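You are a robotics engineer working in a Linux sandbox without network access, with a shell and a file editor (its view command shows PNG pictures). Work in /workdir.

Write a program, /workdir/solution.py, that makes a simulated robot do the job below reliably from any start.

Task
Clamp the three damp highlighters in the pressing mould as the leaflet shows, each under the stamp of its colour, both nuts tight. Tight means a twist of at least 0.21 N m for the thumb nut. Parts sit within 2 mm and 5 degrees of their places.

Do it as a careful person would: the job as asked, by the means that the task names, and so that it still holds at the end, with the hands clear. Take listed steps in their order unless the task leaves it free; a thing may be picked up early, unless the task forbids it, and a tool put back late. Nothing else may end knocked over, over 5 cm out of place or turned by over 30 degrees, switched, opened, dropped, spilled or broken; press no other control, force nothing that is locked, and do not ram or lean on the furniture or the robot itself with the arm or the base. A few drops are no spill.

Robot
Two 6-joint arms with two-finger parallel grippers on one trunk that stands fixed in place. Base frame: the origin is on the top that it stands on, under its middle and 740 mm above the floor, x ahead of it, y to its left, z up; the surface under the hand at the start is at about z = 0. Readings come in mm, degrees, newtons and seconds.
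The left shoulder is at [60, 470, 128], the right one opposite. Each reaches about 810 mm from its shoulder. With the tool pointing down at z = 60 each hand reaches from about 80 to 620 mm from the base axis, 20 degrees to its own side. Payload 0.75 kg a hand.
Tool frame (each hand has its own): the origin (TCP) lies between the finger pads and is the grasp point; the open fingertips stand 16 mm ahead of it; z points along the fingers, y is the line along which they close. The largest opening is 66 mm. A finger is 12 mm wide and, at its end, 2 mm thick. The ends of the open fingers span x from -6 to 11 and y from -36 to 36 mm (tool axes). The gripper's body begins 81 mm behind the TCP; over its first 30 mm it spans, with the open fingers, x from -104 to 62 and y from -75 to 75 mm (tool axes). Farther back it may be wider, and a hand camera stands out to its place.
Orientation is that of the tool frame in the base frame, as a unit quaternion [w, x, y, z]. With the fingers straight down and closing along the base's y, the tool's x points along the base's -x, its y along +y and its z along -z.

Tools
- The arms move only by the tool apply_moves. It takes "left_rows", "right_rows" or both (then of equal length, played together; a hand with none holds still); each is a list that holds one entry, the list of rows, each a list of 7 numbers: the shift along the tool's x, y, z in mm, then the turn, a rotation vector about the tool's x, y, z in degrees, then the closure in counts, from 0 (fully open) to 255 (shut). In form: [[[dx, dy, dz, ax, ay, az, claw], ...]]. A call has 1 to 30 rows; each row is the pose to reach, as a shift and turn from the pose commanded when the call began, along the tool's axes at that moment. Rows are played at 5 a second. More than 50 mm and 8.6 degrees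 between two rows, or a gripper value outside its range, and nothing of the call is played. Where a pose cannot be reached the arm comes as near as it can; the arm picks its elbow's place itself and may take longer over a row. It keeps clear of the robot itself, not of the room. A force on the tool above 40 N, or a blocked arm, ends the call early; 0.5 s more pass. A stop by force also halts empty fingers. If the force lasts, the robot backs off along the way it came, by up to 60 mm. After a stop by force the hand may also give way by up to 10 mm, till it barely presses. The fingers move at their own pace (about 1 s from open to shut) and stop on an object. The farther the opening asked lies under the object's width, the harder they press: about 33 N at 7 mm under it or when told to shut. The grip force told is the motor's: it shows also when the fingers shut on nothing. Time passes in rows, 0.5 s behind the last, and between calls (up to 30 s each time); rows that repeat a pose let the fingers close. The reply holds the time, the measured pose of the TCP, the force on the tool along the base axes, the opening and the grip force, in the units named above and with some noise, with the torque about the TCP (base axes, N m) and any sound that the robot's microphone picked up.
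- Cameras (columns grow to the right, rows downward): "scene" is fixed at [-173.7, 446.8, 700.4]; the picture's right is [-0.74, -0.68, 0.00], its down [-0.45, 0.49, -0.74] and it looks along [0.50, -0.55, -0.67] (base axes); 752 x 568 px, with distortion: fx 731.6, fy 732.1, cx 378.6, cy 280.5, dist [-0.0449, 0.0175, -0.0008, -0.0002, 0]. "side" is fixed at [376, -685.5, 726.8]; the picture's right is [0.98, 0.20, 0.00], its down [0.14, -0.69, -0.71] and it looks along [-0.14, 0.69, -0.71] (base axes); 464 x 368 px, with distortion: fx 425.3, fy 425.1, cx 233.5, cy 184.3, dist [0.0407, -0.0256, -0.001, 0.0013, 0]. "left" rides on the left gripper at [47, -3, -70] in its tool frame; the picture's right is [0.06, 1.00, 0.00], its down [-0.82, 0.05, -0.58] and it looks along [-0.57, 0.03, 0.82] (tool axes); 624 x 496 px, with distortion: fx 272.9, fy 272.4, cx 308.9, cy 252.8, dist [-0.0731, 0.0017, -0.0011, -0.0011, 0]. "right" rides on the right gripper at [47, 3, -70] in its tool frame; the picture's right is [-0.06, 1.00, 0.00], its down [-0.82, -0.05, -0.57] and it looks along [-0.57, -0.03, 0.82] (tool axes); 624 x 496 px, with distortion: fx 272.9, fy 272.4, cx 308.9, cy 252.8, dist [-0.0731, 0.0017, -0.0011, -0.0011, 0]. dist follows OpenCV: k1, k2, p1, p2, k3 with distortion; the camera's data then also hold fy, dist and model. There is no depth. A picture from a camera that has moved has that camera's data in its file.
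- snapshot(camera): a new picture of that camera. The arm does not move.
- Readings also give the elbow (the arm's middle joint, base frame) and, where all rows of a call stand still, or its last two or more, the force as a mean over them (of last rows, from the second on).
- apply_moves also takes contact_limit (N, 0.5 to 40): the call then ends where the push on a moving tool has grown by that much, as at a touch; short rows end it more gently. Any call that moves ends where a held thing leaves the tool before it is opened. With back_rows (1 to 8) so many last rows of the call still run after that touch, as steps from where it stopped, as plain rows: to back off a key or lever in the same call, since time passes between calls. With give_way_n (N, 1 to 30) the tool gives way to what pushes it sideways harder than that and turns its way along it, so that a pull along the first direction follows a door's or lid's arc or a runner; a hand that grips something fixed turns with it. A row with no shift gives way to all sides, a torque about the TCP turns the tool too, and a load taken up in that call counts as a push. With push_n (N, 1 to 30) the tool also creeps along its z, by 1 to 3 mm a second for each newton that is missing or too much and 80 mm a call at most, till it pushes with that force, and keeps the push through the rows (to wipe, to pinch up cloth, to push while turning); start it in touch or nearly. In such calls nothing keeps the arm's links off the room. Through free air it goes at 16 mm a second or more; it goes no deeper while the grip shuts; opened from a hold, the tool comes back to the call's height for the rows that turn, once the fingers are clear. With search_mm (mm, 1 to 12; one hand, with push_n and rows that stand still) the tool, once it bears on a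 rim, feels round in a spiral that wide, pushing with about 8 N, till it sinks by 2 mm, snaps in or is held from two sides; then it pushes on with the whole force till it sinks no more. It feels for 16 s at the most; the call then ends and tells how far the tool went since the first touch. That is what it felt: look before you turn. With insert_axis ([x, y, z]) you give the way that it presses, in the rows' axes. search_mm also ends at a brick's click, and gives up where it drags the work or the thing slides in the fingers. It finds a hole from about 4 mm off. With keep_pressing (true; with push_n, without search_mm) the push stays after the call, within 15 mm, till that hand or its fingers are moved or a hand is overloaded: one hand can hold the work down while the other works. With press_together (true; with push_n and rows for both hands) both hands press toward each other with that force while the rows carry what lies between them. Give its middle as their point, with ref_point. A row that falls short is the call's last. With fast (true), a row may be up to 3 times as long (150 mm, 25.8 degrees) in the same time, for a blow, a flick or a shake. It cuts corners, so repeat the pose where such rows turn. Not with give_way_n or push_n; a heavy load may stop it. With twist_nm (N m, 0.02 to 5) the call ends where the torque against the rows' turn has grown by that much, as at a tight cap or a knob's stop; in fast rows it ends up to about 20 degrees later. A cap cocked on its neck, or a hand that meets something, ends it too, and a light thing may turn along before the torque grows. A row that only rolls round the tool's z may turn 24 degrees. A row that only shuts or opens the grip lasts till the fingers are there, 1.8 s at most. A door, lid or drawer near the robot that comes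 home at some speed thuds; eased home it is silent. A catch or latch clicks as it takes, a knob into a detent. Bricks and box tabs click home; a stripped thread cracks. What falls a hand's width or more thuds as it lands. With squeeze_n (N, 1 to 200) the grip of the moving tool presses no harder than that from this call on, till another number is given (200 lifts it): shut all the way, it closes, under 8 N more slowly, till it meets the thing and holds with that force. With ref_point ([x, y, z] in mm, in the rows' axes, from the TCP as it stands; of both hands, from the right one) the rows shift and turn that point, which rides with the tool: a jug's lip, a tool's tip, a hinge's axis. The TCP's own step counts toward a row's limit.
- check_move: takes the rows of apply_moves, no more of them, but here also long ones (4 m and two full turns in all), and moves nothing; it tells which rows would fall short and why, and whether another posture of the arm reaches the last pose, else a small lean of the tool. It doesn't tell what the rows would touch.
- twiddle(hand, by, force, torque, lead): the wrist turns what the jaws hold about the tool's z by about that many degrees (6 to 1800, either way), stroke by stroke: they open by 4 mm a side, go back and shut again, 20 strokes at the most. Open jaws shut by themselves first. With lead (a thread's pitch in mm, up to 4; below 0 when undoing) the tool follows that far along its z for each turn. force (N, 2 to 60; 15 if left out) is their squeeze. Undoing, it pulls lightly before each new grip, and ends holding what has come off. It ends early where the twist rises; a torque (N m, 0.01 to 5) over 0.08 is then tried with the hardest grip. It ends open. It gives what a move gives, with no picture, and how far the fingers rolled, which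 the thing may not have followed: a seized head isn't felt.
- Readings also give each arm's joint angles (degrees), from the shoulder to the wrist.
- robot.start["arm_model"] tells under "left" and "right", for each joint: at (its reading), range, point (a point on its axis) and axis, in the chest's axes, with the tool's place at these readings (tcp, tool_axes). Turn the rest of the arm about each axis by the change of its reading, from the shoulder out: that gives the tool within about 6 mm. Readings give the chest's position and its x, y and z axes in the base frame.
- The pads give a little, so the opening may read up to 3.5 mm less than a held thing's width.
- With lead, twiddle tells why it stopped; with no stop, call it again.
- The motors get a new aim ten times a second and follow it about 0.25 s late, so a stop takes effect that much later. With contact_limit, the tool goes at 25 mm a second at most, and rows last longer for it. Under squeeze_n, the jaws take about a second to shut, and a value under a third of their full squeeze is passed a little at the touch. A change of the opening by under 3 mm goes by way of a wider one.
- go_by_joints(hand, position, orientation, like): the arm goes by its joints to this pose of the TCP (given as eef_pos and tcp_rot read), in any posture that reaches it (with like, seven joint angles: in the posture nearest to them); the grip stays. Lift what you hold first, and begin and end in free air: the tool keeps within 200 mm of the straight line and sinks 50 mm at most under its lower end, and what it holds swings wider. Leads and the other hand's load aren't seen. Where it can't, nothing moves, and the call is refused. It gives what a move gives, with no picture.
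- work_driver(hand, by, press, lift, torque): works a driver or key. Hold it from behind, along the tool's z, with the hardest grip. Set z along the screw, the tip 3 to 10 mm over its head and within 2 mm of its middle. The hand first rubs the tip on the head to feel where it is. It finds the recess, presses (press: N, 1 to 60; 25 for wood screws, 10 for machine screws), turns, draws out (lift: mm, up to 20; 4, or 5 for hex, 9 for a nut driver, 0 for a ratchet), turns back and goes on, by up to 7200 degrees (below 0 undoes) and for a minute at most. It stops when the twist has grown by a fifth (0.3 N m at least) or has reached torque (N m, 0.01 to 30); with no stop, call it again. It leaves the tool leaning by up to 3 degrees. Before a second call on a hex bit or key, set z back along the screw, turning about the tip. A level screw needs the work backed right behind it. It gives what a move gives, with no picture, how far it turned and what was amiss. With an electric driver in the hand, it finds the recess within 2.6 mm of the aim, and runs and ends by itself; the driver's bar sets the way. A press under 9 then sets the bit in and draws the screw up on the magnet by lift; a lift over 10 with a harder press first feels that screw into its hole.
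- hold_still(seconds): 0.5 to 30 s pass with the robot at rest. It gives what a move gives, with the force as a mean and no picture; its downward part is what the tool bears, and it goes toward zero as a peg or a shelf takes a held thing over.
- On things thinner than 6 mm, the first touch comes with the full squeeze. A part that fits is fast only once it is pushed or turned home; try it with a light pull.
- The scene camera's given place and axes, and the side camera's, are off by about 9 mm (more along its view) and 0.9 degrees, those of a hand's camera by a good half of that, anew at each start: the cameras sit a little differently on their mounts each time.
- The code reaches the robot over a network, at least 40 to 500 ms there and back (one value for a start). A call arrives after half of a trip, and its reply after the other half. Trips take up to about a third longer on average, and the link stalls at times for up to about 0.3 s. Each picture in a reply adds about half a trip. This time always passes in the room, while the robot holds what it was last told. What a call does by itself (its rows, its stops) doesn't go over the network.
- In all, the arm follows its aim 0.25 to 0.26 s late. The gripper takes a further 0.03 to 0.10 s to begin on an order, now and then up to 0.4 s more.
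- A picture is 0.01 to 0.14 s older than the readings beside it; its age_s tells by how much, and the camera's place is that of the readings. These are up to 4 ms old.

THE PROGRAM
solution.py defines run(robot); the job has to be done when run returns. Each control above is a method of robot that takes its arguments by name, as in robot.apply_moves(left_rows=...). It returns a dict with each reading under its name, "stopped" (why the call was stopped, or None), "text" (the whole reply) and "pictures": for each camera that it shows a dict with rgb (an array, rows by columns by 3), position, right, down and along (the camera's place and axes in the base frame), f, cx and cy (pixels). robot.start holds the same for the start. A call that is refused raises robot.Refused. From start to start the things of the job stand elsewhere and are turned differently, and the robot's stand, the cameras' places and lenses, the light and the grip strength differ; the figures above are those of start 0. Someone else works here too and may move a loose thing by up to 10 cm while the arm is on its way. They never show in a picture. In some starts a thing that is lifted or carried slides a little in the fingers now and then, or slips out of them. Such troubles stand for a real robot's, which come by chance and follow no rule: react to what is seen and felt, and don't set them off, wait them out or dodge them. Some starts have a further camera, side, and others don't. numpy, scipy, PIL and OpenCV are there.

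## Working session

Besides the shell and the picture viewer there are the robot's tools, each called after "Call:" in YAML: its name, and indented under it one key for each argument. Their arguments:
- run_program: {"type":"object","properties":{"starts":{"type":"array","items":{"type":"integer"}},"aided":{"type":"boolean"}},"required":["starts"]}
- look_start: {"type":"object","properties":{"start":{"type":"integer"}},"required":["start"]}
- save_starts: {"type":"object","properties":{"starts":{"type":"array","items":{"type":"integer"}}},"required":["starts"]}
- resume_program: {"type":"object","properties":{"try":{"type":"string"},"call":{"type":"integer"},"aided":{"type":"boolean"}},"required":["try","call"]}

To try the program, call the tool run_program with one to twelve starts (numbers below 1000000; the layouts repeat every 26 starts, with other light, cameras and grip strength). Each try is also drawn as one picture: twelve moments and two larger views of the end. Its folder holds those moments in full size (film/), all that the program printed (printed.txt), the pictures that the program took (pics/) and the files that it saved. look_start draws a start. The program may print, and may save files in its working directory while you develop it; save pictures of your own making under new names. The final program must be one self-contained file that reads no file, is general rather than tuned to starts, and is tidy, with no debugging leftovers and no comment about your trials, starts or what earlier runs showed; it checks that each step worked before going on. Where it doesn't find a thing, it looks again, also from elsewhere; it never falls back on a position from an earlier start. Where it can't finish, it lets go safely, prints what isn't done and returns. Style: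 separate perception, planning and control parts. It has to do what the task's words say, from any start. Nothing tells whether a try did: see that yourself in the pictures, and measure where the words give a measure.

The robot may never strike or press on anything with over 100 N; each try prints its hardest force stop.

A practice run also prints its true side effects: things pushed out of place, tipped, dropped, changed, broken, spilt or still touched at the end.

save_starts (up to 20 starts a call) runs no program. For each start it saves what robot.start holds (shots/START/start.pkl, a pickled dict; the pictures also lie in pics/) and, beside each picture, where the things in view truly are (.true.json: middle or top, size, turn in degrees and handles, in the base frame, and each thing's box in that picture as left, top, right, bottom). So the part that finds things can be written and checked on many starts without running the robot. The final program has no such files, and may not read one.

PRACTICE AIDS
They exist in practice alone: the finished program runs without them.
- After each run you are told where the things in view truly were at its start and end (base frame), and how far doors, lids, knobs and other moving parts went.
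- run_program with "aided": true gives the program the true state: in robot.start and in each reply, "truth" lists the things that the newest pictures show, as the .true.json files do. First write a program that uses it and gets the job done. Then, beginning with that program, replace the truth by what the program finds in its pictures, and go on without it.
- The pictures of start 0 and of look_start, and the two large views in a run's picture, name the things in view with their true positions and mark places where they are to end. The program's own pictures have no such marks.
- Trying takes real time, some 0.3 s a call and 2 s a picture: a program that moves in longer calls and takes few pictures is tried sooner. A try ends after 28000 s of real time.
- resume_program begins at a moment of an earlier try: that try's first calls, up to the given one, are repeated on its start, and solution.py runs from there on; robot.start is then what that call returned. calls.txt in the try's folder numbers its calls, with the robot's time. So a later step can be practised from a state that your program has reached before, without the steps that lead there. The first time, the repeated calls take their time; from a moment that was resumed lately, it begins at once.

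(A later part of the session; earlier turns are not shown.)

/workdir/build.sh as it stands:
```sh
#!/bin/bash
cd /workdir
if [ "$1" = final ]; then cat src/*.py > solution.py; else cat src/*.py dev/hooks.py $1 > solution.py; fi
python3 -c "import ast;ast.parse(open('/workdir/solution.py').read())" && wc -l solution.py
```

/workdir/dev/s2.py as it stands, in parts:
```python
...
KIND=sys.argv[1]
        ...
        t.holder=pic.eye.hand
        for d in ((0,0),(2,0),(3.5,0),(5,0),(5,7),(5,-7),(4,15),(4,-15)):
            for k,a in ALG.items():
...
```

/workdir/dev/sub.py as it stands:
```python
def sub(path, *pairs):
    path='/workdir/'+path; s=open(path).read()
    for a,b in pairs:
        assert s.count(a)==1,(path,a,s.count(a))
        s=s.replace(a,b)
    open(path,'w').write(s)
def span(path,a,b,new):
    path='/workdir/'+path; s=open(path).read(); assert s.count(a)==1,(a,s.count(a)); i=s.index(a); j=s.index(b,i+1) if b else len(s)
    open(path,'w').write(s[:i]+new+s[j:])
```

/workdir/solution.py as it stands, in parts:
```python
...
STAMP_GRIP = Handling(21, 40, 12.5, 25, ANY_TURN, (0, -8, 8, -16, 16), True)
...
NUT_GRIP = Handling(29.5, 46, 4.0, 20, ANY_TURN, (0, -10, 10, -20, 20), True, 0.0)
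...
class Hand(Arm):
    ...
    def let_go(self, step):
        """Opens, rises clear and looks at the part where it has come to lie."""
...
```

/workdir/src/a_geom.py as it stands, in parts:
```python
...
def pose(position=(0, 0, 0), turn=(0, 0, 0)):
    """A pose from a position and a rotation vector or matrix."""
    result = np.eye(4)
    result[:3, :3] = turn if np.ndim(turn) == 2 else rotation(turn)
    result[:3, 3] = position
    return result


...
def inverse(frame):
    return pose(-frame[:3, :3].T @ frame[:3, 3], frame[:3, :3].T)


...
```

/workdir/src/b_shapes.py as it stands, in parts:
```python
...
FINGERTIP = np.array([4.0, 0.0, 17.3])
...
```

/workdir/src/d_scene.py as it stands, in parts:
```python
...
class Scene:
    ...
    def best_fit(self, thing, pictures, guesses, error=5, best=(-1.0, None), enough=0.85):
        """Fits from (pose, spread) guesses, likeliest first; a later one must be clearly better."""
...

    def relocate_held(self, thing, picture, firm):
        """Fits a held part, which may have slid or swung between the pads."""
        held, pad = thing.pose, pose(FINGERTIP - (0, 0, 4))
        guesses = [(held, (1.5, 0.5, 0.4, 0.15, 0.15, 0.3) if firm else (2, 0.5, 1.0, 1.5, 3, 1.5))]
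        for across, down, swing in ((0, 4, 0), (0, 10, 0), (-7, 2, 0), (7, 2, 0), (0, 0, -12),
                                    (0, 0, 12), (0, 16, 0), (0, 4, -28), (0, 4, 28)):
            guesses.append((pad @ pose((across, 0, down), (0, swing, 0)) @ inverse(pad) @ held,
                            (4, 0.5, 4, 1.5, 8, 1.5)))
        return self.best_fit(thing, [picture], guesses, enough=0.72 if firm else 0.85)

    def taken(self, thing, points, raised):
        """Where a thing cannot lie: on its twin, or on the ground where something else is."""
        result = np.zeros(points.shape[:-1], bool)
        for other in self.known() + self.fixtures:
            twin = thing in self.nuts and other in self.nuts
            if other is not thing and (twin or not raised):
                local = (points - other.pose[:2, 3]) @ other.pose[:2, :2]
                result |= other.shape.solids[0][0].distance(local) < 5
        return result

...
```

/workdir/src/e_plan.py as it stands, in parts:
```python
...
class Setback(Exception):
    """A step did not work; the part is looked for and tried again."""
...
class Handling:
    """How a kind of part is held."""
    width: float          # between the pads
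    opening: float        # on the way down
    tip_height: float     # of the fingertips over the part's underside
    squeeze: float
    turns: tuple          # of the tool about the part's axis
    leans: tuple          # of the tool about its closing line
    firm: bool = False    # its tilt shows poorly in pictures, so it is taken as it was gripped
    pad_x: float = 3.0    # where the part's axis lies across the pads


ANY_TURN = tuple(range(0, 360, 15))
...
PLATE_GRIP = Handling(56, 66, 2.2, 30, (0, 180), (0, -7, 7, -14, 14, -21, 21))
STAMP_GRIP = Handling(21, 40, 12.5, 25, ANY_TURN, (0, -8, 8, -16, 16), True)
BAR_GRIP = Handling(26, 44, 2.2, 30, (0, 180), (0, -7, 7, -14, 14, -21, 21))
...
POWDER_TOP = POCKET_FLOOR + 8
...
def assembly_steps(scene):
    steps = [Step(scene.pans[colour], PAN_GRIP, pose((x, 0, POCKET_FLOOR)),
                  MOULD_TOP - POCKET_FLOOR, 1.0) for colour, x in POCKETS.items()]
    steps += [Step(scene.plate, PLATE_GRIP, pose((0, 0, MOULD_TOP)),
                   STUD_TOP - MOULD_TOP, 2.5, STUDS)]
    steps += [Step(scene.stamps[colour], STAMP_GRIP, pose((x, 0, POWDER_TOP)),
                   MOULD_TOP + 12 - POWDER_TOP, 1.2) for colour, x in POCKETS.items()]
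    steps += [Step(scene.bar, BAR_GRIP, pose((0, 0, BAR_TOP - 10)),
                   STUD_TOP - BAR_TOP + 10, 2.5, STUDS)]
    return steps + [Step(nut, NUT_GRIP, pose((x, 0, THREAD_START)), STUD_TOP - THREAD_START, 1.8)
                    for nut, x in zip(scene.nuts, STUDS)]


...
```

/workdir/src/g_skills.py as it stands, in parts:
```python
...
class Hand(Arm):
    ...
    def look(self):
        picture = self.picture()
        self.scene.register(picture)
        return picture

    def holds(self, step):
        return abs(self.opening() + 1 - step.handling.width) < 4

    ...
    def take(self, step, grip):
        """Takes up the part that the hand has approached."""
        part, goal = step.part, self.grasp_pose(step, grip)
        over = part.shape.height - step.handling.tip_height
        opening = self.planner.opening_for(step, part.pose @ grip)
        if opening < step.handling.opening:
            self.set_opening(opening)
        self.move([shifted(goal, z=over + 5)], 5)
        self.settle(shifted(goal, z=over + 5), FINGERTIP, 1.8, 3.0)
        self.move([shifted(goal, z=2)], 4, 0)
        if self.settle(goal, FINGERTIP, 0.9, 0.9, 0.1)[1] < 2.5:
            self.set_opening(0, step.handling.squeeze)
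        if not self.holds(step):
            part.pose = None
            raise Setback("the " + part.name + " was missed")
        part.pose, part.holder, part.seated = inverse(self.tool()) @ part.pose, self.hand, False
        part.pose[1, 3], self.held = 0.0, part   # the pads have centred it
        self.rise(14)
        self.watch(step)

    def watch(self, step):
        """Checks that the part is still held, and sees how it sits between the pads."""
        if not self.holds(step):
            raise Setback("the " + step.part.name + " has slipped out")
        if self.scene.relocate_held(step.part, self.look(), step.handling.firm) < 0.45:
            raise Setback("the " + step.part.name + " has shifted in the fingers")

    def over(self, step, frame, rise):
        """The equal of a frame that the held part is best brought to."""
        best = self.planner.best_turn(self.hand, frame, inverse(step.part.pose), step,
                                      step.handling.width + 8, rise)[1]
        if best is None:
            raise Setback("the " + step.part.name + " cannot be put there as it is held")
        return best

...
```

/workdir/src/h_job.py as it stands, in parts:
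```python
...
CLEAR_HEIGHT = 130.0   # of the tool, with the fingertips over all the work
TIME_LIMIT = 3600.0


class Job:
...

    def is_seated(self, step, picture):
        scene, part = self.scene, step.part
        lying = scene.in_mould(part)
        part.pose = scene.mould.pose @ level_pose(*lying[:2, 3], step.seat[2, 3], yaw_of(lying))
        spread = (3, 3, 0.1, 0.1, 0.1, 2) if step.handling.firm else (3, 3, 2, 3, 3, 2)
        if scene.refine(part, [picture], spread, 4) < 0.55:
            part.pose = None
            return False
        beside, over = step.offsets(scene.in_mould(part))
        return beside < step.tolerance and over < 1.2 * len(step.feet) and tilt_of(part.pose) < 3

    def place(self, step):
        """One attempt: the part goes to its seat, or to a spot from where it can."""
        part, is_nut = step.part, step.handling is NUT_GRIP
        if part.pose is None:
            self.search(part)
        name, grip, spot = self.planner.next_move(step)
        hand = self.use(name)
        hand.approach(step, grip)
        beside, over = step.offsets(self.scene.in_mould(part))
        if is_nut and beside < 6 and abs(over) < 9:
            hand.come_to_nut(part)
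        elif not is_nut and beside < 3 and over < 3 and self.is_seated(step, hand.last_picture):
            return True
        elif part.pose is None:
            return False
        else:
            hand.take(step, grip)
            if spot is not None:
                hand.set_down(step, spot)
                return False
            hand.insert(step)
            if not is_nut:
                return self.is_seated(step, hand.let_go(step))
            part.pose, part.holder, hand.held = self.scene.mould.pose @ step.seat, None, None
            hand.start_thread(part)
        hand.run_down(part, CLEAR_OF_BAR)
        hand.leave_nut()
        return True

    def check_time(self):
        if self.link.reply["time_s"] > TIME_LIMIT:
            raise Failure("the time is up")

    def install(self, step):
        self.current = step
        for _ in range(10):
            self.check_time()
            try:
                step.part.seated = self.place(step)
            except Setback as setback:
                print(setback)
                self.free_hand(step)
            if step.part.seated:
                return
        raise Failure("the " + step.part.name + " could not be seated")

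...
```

```bash
cd /workdir; cp -r src dev/src_024; python3 - <<'EOF'
exec(open('dev/sub.py').read())
span('src/d_scene.py','    def relocate_held(','    def taken(','''    def relocate_held(self, thing, picture, firm, swing):
        """Fits a held part, which may have slid, swung or, least likely, tipped far over."""
        def moved(across, down, turn, spread):
            return (pad @ pose((across, 0, down), (0, turn, 0)) @ inverse(pad) @ held,
                    (4, 0.5, 4, 1.5, spread, 1.5))

        held, pad = thing.pose, pose(FINGERTIP - (0, 0, 4))
        guesses = [(held, (1.5, 0.5, 0.4, 0.15, 0.15, 0.3) if firm else (2, 0.5, 1.0, 1.5, 3, 1.5))]
        guesses += [moved(across, down, turn * swing, swing) for across, down, turn in (
            (0, 4, 0), (0, 10, 0), (-7, 2, 0), (7, 2, 0), (0, 0, -1.5), (0, 0, 1.5), (0, 16, 0))]
        share = self.best_fit(thing, [picture], guesses)
        return self.best_fit(thing, [picture], [moved(0, 4, turn, 8) for turn in (-28, 28)],
                             best=(share, thing.pose), enough=0.65 if firm else 0.85)

''')
sub('src/e_plan.py',
 ("    pad_x: float = 3.0    # where the part's axis lies across the pads\n","    pad_x: float = 3.0    # where the part's axis lies across the pads\n    swing: float = 8.0    # about how far it swings when it slides; little if it hangs low\n"),
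 ("(0, -8, 8, -16, 16), True)","(0, -8, 8, -16, 16), True, swing=1.0)"),
 ("MOULD_TOP + 12 - POWDER_TOP, 1.2)","MOULD_TOP + 12 - POWDER_TOP, 1.0)"))
sub('src/g_skills.py',
 ('''        if self.scene.relocate_held(step.part, self.look(), step.handling.firm) < 0.45:
            raise Setback("the " + step.part.name + " has shifted in the fingers")
''','''        if self.see_held(step) < 0.45:
            raise Setback("the " + step.part.name + " has shifted in the fingers")
'''),
 ('''    def watch(self, step):
        """Checks that the part is still held, and sees how it sits between the pads."""
        if not self.holds(step):
            raise Setback("the " + step.part.name + " has slipped out")
''','''    def see_held(self, step):
        """Checks that the part is still held, and sees how it sits between the pads."""
        if not self.holds(step):
            raise Setback("the " + step.part.name + " has slipped out")
        handling = step.handling
        return self.scene.relocate_held(step.part, self.look(), handling.firm, handling.swing)

    def watch(self, step):
'''),
 ('''        if not self.holds(step):
            raise Setback("the " + part.name + " has slipped out")
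        self.scene.relocate_held(part, self.look(), step.handling.firm)
''','''        self.see_held(step)
'''))
s=open('dev/s2.py').read()
i=s.index('def old'); j=s.index('R={}')
s=s[:i]+"ALG={'new':lambda s,t,p:s.relocate_held(t,p,True,1.0 if KIND=='stamp' else 8.0)}\n"+s[j:]
s=s.replace("(5,0),(5,7)","(5,0),(7,0),(5,7)")
open('dev/s3.py','w').write(s)
EOF
grep -n "relocate_held" src/*.py; cat dev/lib.py | head -8; (timeout 550 python3 dev/s3.py stamp) > /tmp/s_stamp.txt 2>&1 & (timeout 550 python3 dev/s3.py nut) > /tmp/s_nut.txt 2>&1; wait; cat /tmp/s_stamp.txt /tmp/s_nut.txt; dev/tr.sh 021_start124 142 175; dev/tr.sh 021_start128 140 178 'SEATED|PROBE|held|reloc|choose|SETB'
```

```text
src/d_scene.py:214:    def relocate_held(self, thing, picture, firm, swing):
src/g_skills.py:89:        return self.scene.relocate_held(step.part, self.look(), handling.firm, handling.swing)
import glob,pickle,time,sys,json,os
for _f in sorted(glob.glob('/workdir/src/*.py')): exec(compile(open(_f).read(),_f,'exec'))
from PIL import Image
np.set_printoptions(suppress=True,precision=2,linewidth=220)
def overlay(pic,things,others=(),sc=1.0,reach=3,gamma=True):
    im=np.clip(pic.rgb/pic.eye.grey*95,0,255).astype(np.uint8)
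    im=cv2.resize(im,None,fx=sc,fy=sc,interpolation=cv2.INTER_CUBIC)
    for t in things:
new (0, 0) 150 min share 0.83 |x|>1: 0 |z|>2.5: 0 |tilt|>4: 0 mean [ 0.01 -0.01  0.  ] sd [0.05 0.08 0.01]
new (2, 0) 150 min share 0.80 |x|>1: 1 |z|>2.5: 0 |tilt|>4: 0 mean [ 0.03 -0.06  0.01] sd [0.22 0.38 0.15]
new (3.5, 0) 150 min share 0.80 |x|>1: 0 |z|>2.5: 0 |tilt|>4: 0 mean [-0.01 -0.   -0.01] sd [0.13 0.21 0.16]
new (4, -15) 150 min share 0.67 |x|>1: 52 |z|>2.5: 141 |tilt|>4: 145 mean [ -0.88  -6.5  -13.49] sd [0.9  2.29 4.03]
new (4, 15) 150 min share 0.68 |x|>1: 147 |z|>2.5: 77 |tilt|>4: 148 mean [ 2.8   2.28 14.5 ] sd [0.69 1.34 1.98]
new (5, -7) 150 min share 0.79 |x|>1: 20 |z|>2.5: 103 |tilt|>4: 150 mean [-0.68 -2.77 -6.83] sd [0.37 0.93 0.27]
new (5, 0) 150 min share 0.80 |x|>1: 0 |z|>2.5: 0 |tilt|>4: 0 mean [-0.   -0.03 -0.04] sd [0.13 0.21 0.17]
new (5, 7) 150 min share 0.70 |x|>1: 95 |z|>2.5: 17 |tilt|>4: 150 mean [1.11 1.62 6.79] sd [0.3  0.73 0.3 ]
new (7, 0) 150 min share 0.80 |x|>1: 0 |z|>2.5: 0 |tilt|>4: 0 mean [ 0.   -0.06 -0.08] sd [0.11 0.2  0.17]
new (0, 0) 124 min share 0.69 |x|>1: 0 |z|>2.5: 0 |tilt|>4: 0 mean [ 0.02 -0.03 -0.02] sd [0.07 0.09 0.01]
new (2, 0) 124 min share 0.71 |x|>1: 49 |z|>2.5: 0 |tilt|>4: 0 mean [ 0.94 -1.33  0.01] sd [0.27 0.32 0.18]
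new (3.5, 0) 124 min share 0.71 |x|>1: 45 |z|>2.5: 35 |tilt|>4: 0 mean [ 0.27 -0.56 -0.55] sd [1.17 1.5  0.65]
new (4, -15) 124 min share 0.71 |x|>1: 28 |z|>2.5: 2 |tilt|>4: 2 mean [-0.65  0.53 -1.17] sd [0.62 0.59 0.84]
new (4, 15) 124 min share 0.73 |x|>1: 5 |z|>2.5: 0 |tilt|>4: 0 mean [-0.14  0.09 -0.36] sd [0.4  0.41 0.54]
new (5, -7) 124 min share 0.63 |x|>1: 16 |z|>2.5: 0 |tilt|>4: 0 mean [-0.45  0.35 -0.9 ] sd [0.45 0.43 0.64]
new (5, 0) 124 min share 0.73 |x|>1: 10 |z|>2.5: 0 |tilt|>4: 0 mean [-0.36  0.27 -0.74] sd [0.41 0.4  0.59]
new (5, 7) 124 min share 0.71 |x|>1: 25 |z|>2.5: 17 |tilt|>4: 17 mean [ 0.39 -0.42  0.41] sd [1.72 1.61 2.67]
new (7, 0) 124 min share 0.73 |x|>1: 8 |z|>2.5: 0 |tilt|>4: 0 mean [-0.28  0.2  -0.66] sd [0.4  0.39 0.58]
143 move right 18 [401.5 -322.1 114.1] err [-0.8 -0.3 -2. -0.1 0.4 0.1] F [-1.2, -0.2, -0.3]
144 reloc rose stamp 0.95 [398.9 -322.8 -0.] yaw 0.1 tilt [-0.1 0.3] | e-t [-1.1 -4.7 -0.] ttilt 0 tz [0.0, 32.0]
145 move right 3 [401.9 -322.7 63.3] err [-1.4 -1.1 -0.7 -0.3 0.1 0.1] F [0.7, 0.4, 2.5]
146 reloc rose stamp 0.93 [399. -322.8 0.2] yaw 0.0 tilt [-0.1 0.4] | e-t [-1. -4.7 0.2] ttilt 0 tz [0.0, 32.0]
147 move right 2 [402. -322.6 54.5] err [0.4 -0.2 -0.5 -0.3 -0. 0.1] F [-0.1, 0.0, 2.0]
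148 move right 7 [402. -322.6 32.] err [-0.4 0.2 -0. 0.2 0.3 -0.] F [-0.1, 1.4, 1.7]
149 nudge right True err [-0.9 -0.6 -1.2] [-0. 0.6 0.1] F [-2.5, -0.7, 0.7]
150 nudge right True err [-0.4 0.4 0.6] [0.3 0.5 -0.2] F [0.8, 0.3, -1.5]
152 move right 2 [401.9 -322.1 45.2] err [0.4 0.1 0.5 0. -0.1 -0.2] F [-0.5, -0.6, -3.2]
153 held rose stamp 0.97 [-3.3 -0.1 -30.5] yaw 0.4 tilt [-0.4 0.4] w 20.60 | e-t [-1.2 -4.6 0.3] ttilt 0 tz [15.0, 47.0]
154 move right 27 [300.7 -11.6 80.6] err [-0. 0.6 -0.9 -0.1 0.1 -0.1] F [3.3, 7.5, -0.7]
155 held rose stamp 0.38 [2.8 -0.1 -36.] yaw 0.3 tilt [-4.2 0.2] w 20.60 | e-t [-4.3 -6.3 1.9] ttilt 62 tz [29.0, 87.0]
155 SETBACK the rose stamp has shifted in the fingers
156 move right 25 [190. -251.9 58.1] err [-0.9 -1. -0.6 -0.2 0.1 -0.2] F [1.2, 0.4, 1.4]
157 held rose stamp 0.64 [14. -0.2 -36.1] yaw 0.4 tilt [-32.5 -0.4] w 20.70 | e-t [-1.9 -4.9 -0.1] ttilt 54 tz [5.0, 63.0]
158 move right 9 [194.2 -243.8 49.7] err [0.1 -0.4 3.6 -0.2 0. 0.2] F [-2.3, -1.7, 6.6]
159 nudge right True err [-1.1 -2.1 4.9] [-0.9 0.4 -0.] F [-1.5, -4.2, 15.3]
160 nudge right True err [-1.1 -2.2 4.7] [-0.9 0.4 -0.] F [-2.2, -4.7, 16.0]
161 nudge right True err [-1. -2.1 4.7] [-0.9 0.4 -0.] F [-1.8, -2.3, 16.1]
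162 nudge right True err [-1. -2.1 4.6] [-0.9 0.4 -0.] F [-1.5, -2.2, 14.7]
163 nudge right True err [-1. -2.1 4.6] [-0.9 0.4 -0.] F [-0.9, -1.5, 15.7]
164 nudge right True err [-1. -2.1 4.6] [-0.9 0.4 -0.] F [-0.9, -1.7, 13.3]
165 nudge right True err [-0.9 -2.1 4.6] [-0.9 0.4 -0.] F [-1.2, -1.7, 13.2]
166 nudge right True err [-0.9 -2.1 4.6] [-0.9 0.4 -0.] F [-1.4, -2.9, 15.7]
167 nudge right True err [-0.9 -2.1 4.5] [-0.9 0.4 -0.] F [-0.9, -2.6, 15.2]
168 nudge right True err [-0.9 -2.1 4.5] [-0.9 0.4 -0.] F [-1.0, -1.0, 14.0]
168 UNSETTLED [2.3 4.5] 3.00 1.20
170 move right 6 [194.4 -244.1 90.6] err [-1.4 -1.7 -1. -0.5 0.2 0.1] F [-0.3, -1.3, -2.2]
171 reloc rose stamp 0.03 [190.4 -253.6 12.8] yaw 59.3 tilt [0. 0.] | e-t [-12.6 -25.6 4.8] ttilt 0 tz [8.0, 40.0]
171 SETBACK the rose stamp does not lie where it was put
173 move right 5 [193.7 -245.1 130.] err [-1. -1.3 0.8 -0.4 0.1 -0.] F [0.3, -0.6, -3.0]
174 move right 14 [182.4 -263.6 165.] err [1.2 0.1 -0.5 0. -0. 0.] F [1.7, 2.8, 0.9]
175 find rose stamp (False,) [203.7 -229.9 8.] yaw -0.0 tilt [-0.4 -0.8] | e-t [0.6 -2.1 -0.] ttilt 0 tz [8.0, 40.0]
175 choose rose stamp right lean 0 spot None
140 held gold stamp 0.97 [-3.6 -0.2 -35.2] yaw -0.2 tilt [9.2 -0.2] w 20.60 | e-t [-1.5 0.7 -2.] ttilt 10 tz [32.0, 72.0]
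140 PROBE gold stamp beside 1.90 over entry -2.11 F [-0.3, 1.1, 1.9]
148 SEATED gold stamp False ([1.38, 0.02], 'in mould [-50.6 0.3 21.5]', (0.0)) | true rel [0. 50. -1.] tilt 0
148 choose gold stamp left lean 0 spot None
152 reloc gold stamp 0.94 [292.9 39.8 30.7] yaw -60.3 tilt [-0.4 0.3] | e-t [-2.2 -0.1 1.7] ttilt 0 tz [29.0, 61.0]
154 reloc gold stamp 0.93 [292.9 40.1 31.] yaw -60.3 tilt [-0.3 0.2] | e-t [-2.2 0.2 2.] ttilt 0 tz [29.0, 61.0]
154 SEATED gold stamp False ([1.32, 0.07], 'in mould [-50.7 -0.1 21.6]', (0.0)) | true rel [0. 50. -1.] tilt 0
160 held gold stamp 1.00 [-2.9 -0.1 -28.7] yaw 0.3 tilt [-0.3 -0.2] w 20.80 | e-t [-1.7 -0.6 0.3] ttilt 0 tz [43.0, 75.0]
162 held gold stamp 1.00 [-2.9 0. -28.7] yaw 0.3 tilt [-0.3 -0.1] w 20.80 | e-t [-1.7 -0.4 0.4] ttilt 0 tz [50.0, 82.0]
164 held gold stamp 1.00 [-3.1 0. -28.5] yaw 0.3 tilt [-0.3 -0.1] w 20.80 | e-t [-2. -0.1 0.7] ttilt 0 tz [42.0, 74.0]
170 held gold stamp 1.00 [-3.4 0.1 -28.7] yaw 0.3 tilt [-0.3 -0.1] w 20.80 | e-t [-2. 0. 0.4] ttilt 1 tz [29.0, 62.0]
170 PROBE gold stamp beside 1.22 over entry -5.71 F [-2.1, 3.2, 0.4]
177 SEATED gold stamp True ([0.84, 0.04], 'in mould [-51.4 0.6 21.5]', (0.0)) | true rel [1. 51. -1.] tilt 0
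177 choose rose stamp right lean 0 spot None
```

```bash
cd /workdir; python3 - <<'EOF'
exec(open('dev/sub.py').read())
sub('src/h_job.py',
 ("    def is_seated(self, step, picture):\n        scene, part = self.scene, step.part\n",
  "    def is_seated(self, step, picture, tolerance):\n        scene, part = self.scene, step.part\n"),
 ("return beside < step.tolerance and over","return beside < tolerance and over"),
 ("    def place(self, step):","    def place(self, step, tolerance):"),
 ("        elif not is_nut and beside < 3 and over < 3 and self.is_seated(step, hand.last_picture):\n",
  "        elif (not is_nut and beside < 3 and over < 3\n              and self.is_seated(step, hand.last_picture, tolerance)):\n"),
 ("self.is_seated(step, hand.let_go(step))","self.is_seated(step, hand.let_go(step), tolerance)"),
 ("        for _ in range(10):\n            self.check_time()\n            try:\n                step.part.seated = self.place(step)",
  "        for attempt in range(10):\n            self.check_time()\n            try:\n                step.part.seated = self.place(step, step.tolerance + attempt * EASING)"),
 ("TIME_LIMIT = 3600.0\n","EASING = 0.06          # by so much more a part may lie beside its seat with each new attempt\nTIME_LIMIT = 3600.0\n"))
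EOF
diff -r dev/src_024 src | head -120; ./build.sh; python3 -m pyflakes src/h_job.py 2>/dev/null | head -0; python3 -c "
import importlib.util as u
s=u.spec_from_file_location('s','/workdir/solution.py'); m=u.module_from_spec(s); import sys; sys.modules['s']=m; s.loader.exec_module(m); print(m.STAMP_GRIP.swing,m.NUT_GRIP.swing,m.NUT_GRIP.pad_x)"; rm -rf __pycache__; df -h /workdir | tail -1
```

```text
diff -r dev/src_024/d_scene.py src/d_scene.py
214,215c214,219
<     def relocate_held(self, thing, picture, firm):
<         """Fits a held part, which may have slid or swung between the pads."""
---
>     def relocate_held(self, thing, picture, firm, swing):
>         """Fits a held part, which may have slid, swung or, least likely, tipped far over."""
>         def moved(across, down, turn, spread):
>             return (pad @ pose((across, 0, down), (0, turn, 0)) @ inverse(pad) @ held,
>                     (4, 0.5, 4, 1.5, spread, 1.5))
> 
218,222c222,226
<         for across, down, swing in ((0, 4, 0), (0, 10, 0), (-7, 2, 0), (7, 2, 0), (0, 0, -12),
<                                     (0, 0, 12), (0, 16, 0), (0, 4, -28), (0, 4, 28)):
<             guesses.append((pad @ pose((across, 0, down), (0, swing, 0)) @ inverse(pad) @ held,
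<                             (4, 0.5, 4, 1.5, 8, 1.5)))
<         return self.best_fit(thing, [picture], guesses, enough=0.72 if firm else 0.85)
---
>         guesses += [moved(across, down, turn * swing, swing) for across, down, turn in (
>             (0, 4, 0), (0, 10, 0), (-7, 2, 0), (7, 2, 0), (0, 0, -1.5), (0, 0, 1.5), (0, 16, 0))]
>         share = self.best_fit(thing, [picture], guesses)
>         return self.best_fit(thing, [picture], [moved(0, 4, turn, 8) for turn in (-28, 28)],
>                              best=(share, thing.pose), enough=0.65 if firm else 0.85)
diff -r dev/src_024/e_plan.py src/e_plan.py
32a33
>     swing: float = 8.0    # about how far it swings when it slides; little if it hangs low
38c39
< STAMP_GRIP = Handling(21, 40, 12.5, 25, ANY_TURN, (0, -8, 8, -16, 16), True)
---
> STAMP_GRIP = Handling(21, 40, 12.5, 25, ANY_TURN, (0, -8, 8, -16, 16), True, swing=1.0)
72c73
<                    MOULD_TOP + 12 - POWDER_TOP, 1.2) for colour, x in POCKETS.items()]
---
>                    MOULD_TOP + 12 - POWDER_TOP, 1.0) for colour, x in POCKETS.items()]
diff -r dev/src_024/g_skills.py src/g_skills.py
84c84
<     def watch(self, step):
---
>     def see_held(self, step):
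88c88,92
<         if self.scene.relocate_held(step.part, self.look(), step.handling.firm) < 0.45:
---
>         handling = step.handling
>         return self.scene.relocate_held(step.part, self.look(), handling.firm, handling.swing)
> 
>     def watch(self, step):
>         if self.see_held(step) < 0.45:
121,123c125
<         if not self.holds(step):
<             raise Setback("the " + part.name + " has slipped out")
<         self.scene.relocate_held(part, self.look(), step.handling.firm)
---
>         self.see_held(step)
diff -r dev/src_024/h_job.py src/h_job.py
13a14
> EASING = 0.06          # by so much more a part may lie beside its seat with each new attempt
99c100
<     def is_seated(self, step, picture):
---
>     def is_seated(self, step, picture, tolerance):
108c109
<         return beside < step.tolerance and over < 1.2 * len(step.feet) and tilt_of(part.pose) < 3
---
>         return beside < tolerance and over < 1.2 * len(step.feet) and tilt_of(part.pose) < 3
110c111
<     def place(self, step):
---
>     def place(self, step, tolerance):
121c122,123
<         elif not is_nut and beside < 3 and over < 3 and self.is_seated(step, hand.last_picture):
---
>         elif (not is_nut and beside < 3 and over < 3
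>               and self.is_seated(step, hand.last_picture, tolerance)):
132c134
<                 return self.is_seated(step, hand.let_go(step))
---
>                 return self.is_seated(step, hand.let_go(step), tolerance)
145c147
<         for _ in range(10):
---
>         for attempt in range(10):
148c150
<                 step.part.seated = self.place(step)
---
>                 step.part.seated = self.place(step, step.tolerance + attempt * EASING)
2237 solution.py
1.0 8.0 0.0
/dev/vda        252G  3.7G   78G   5% /
```

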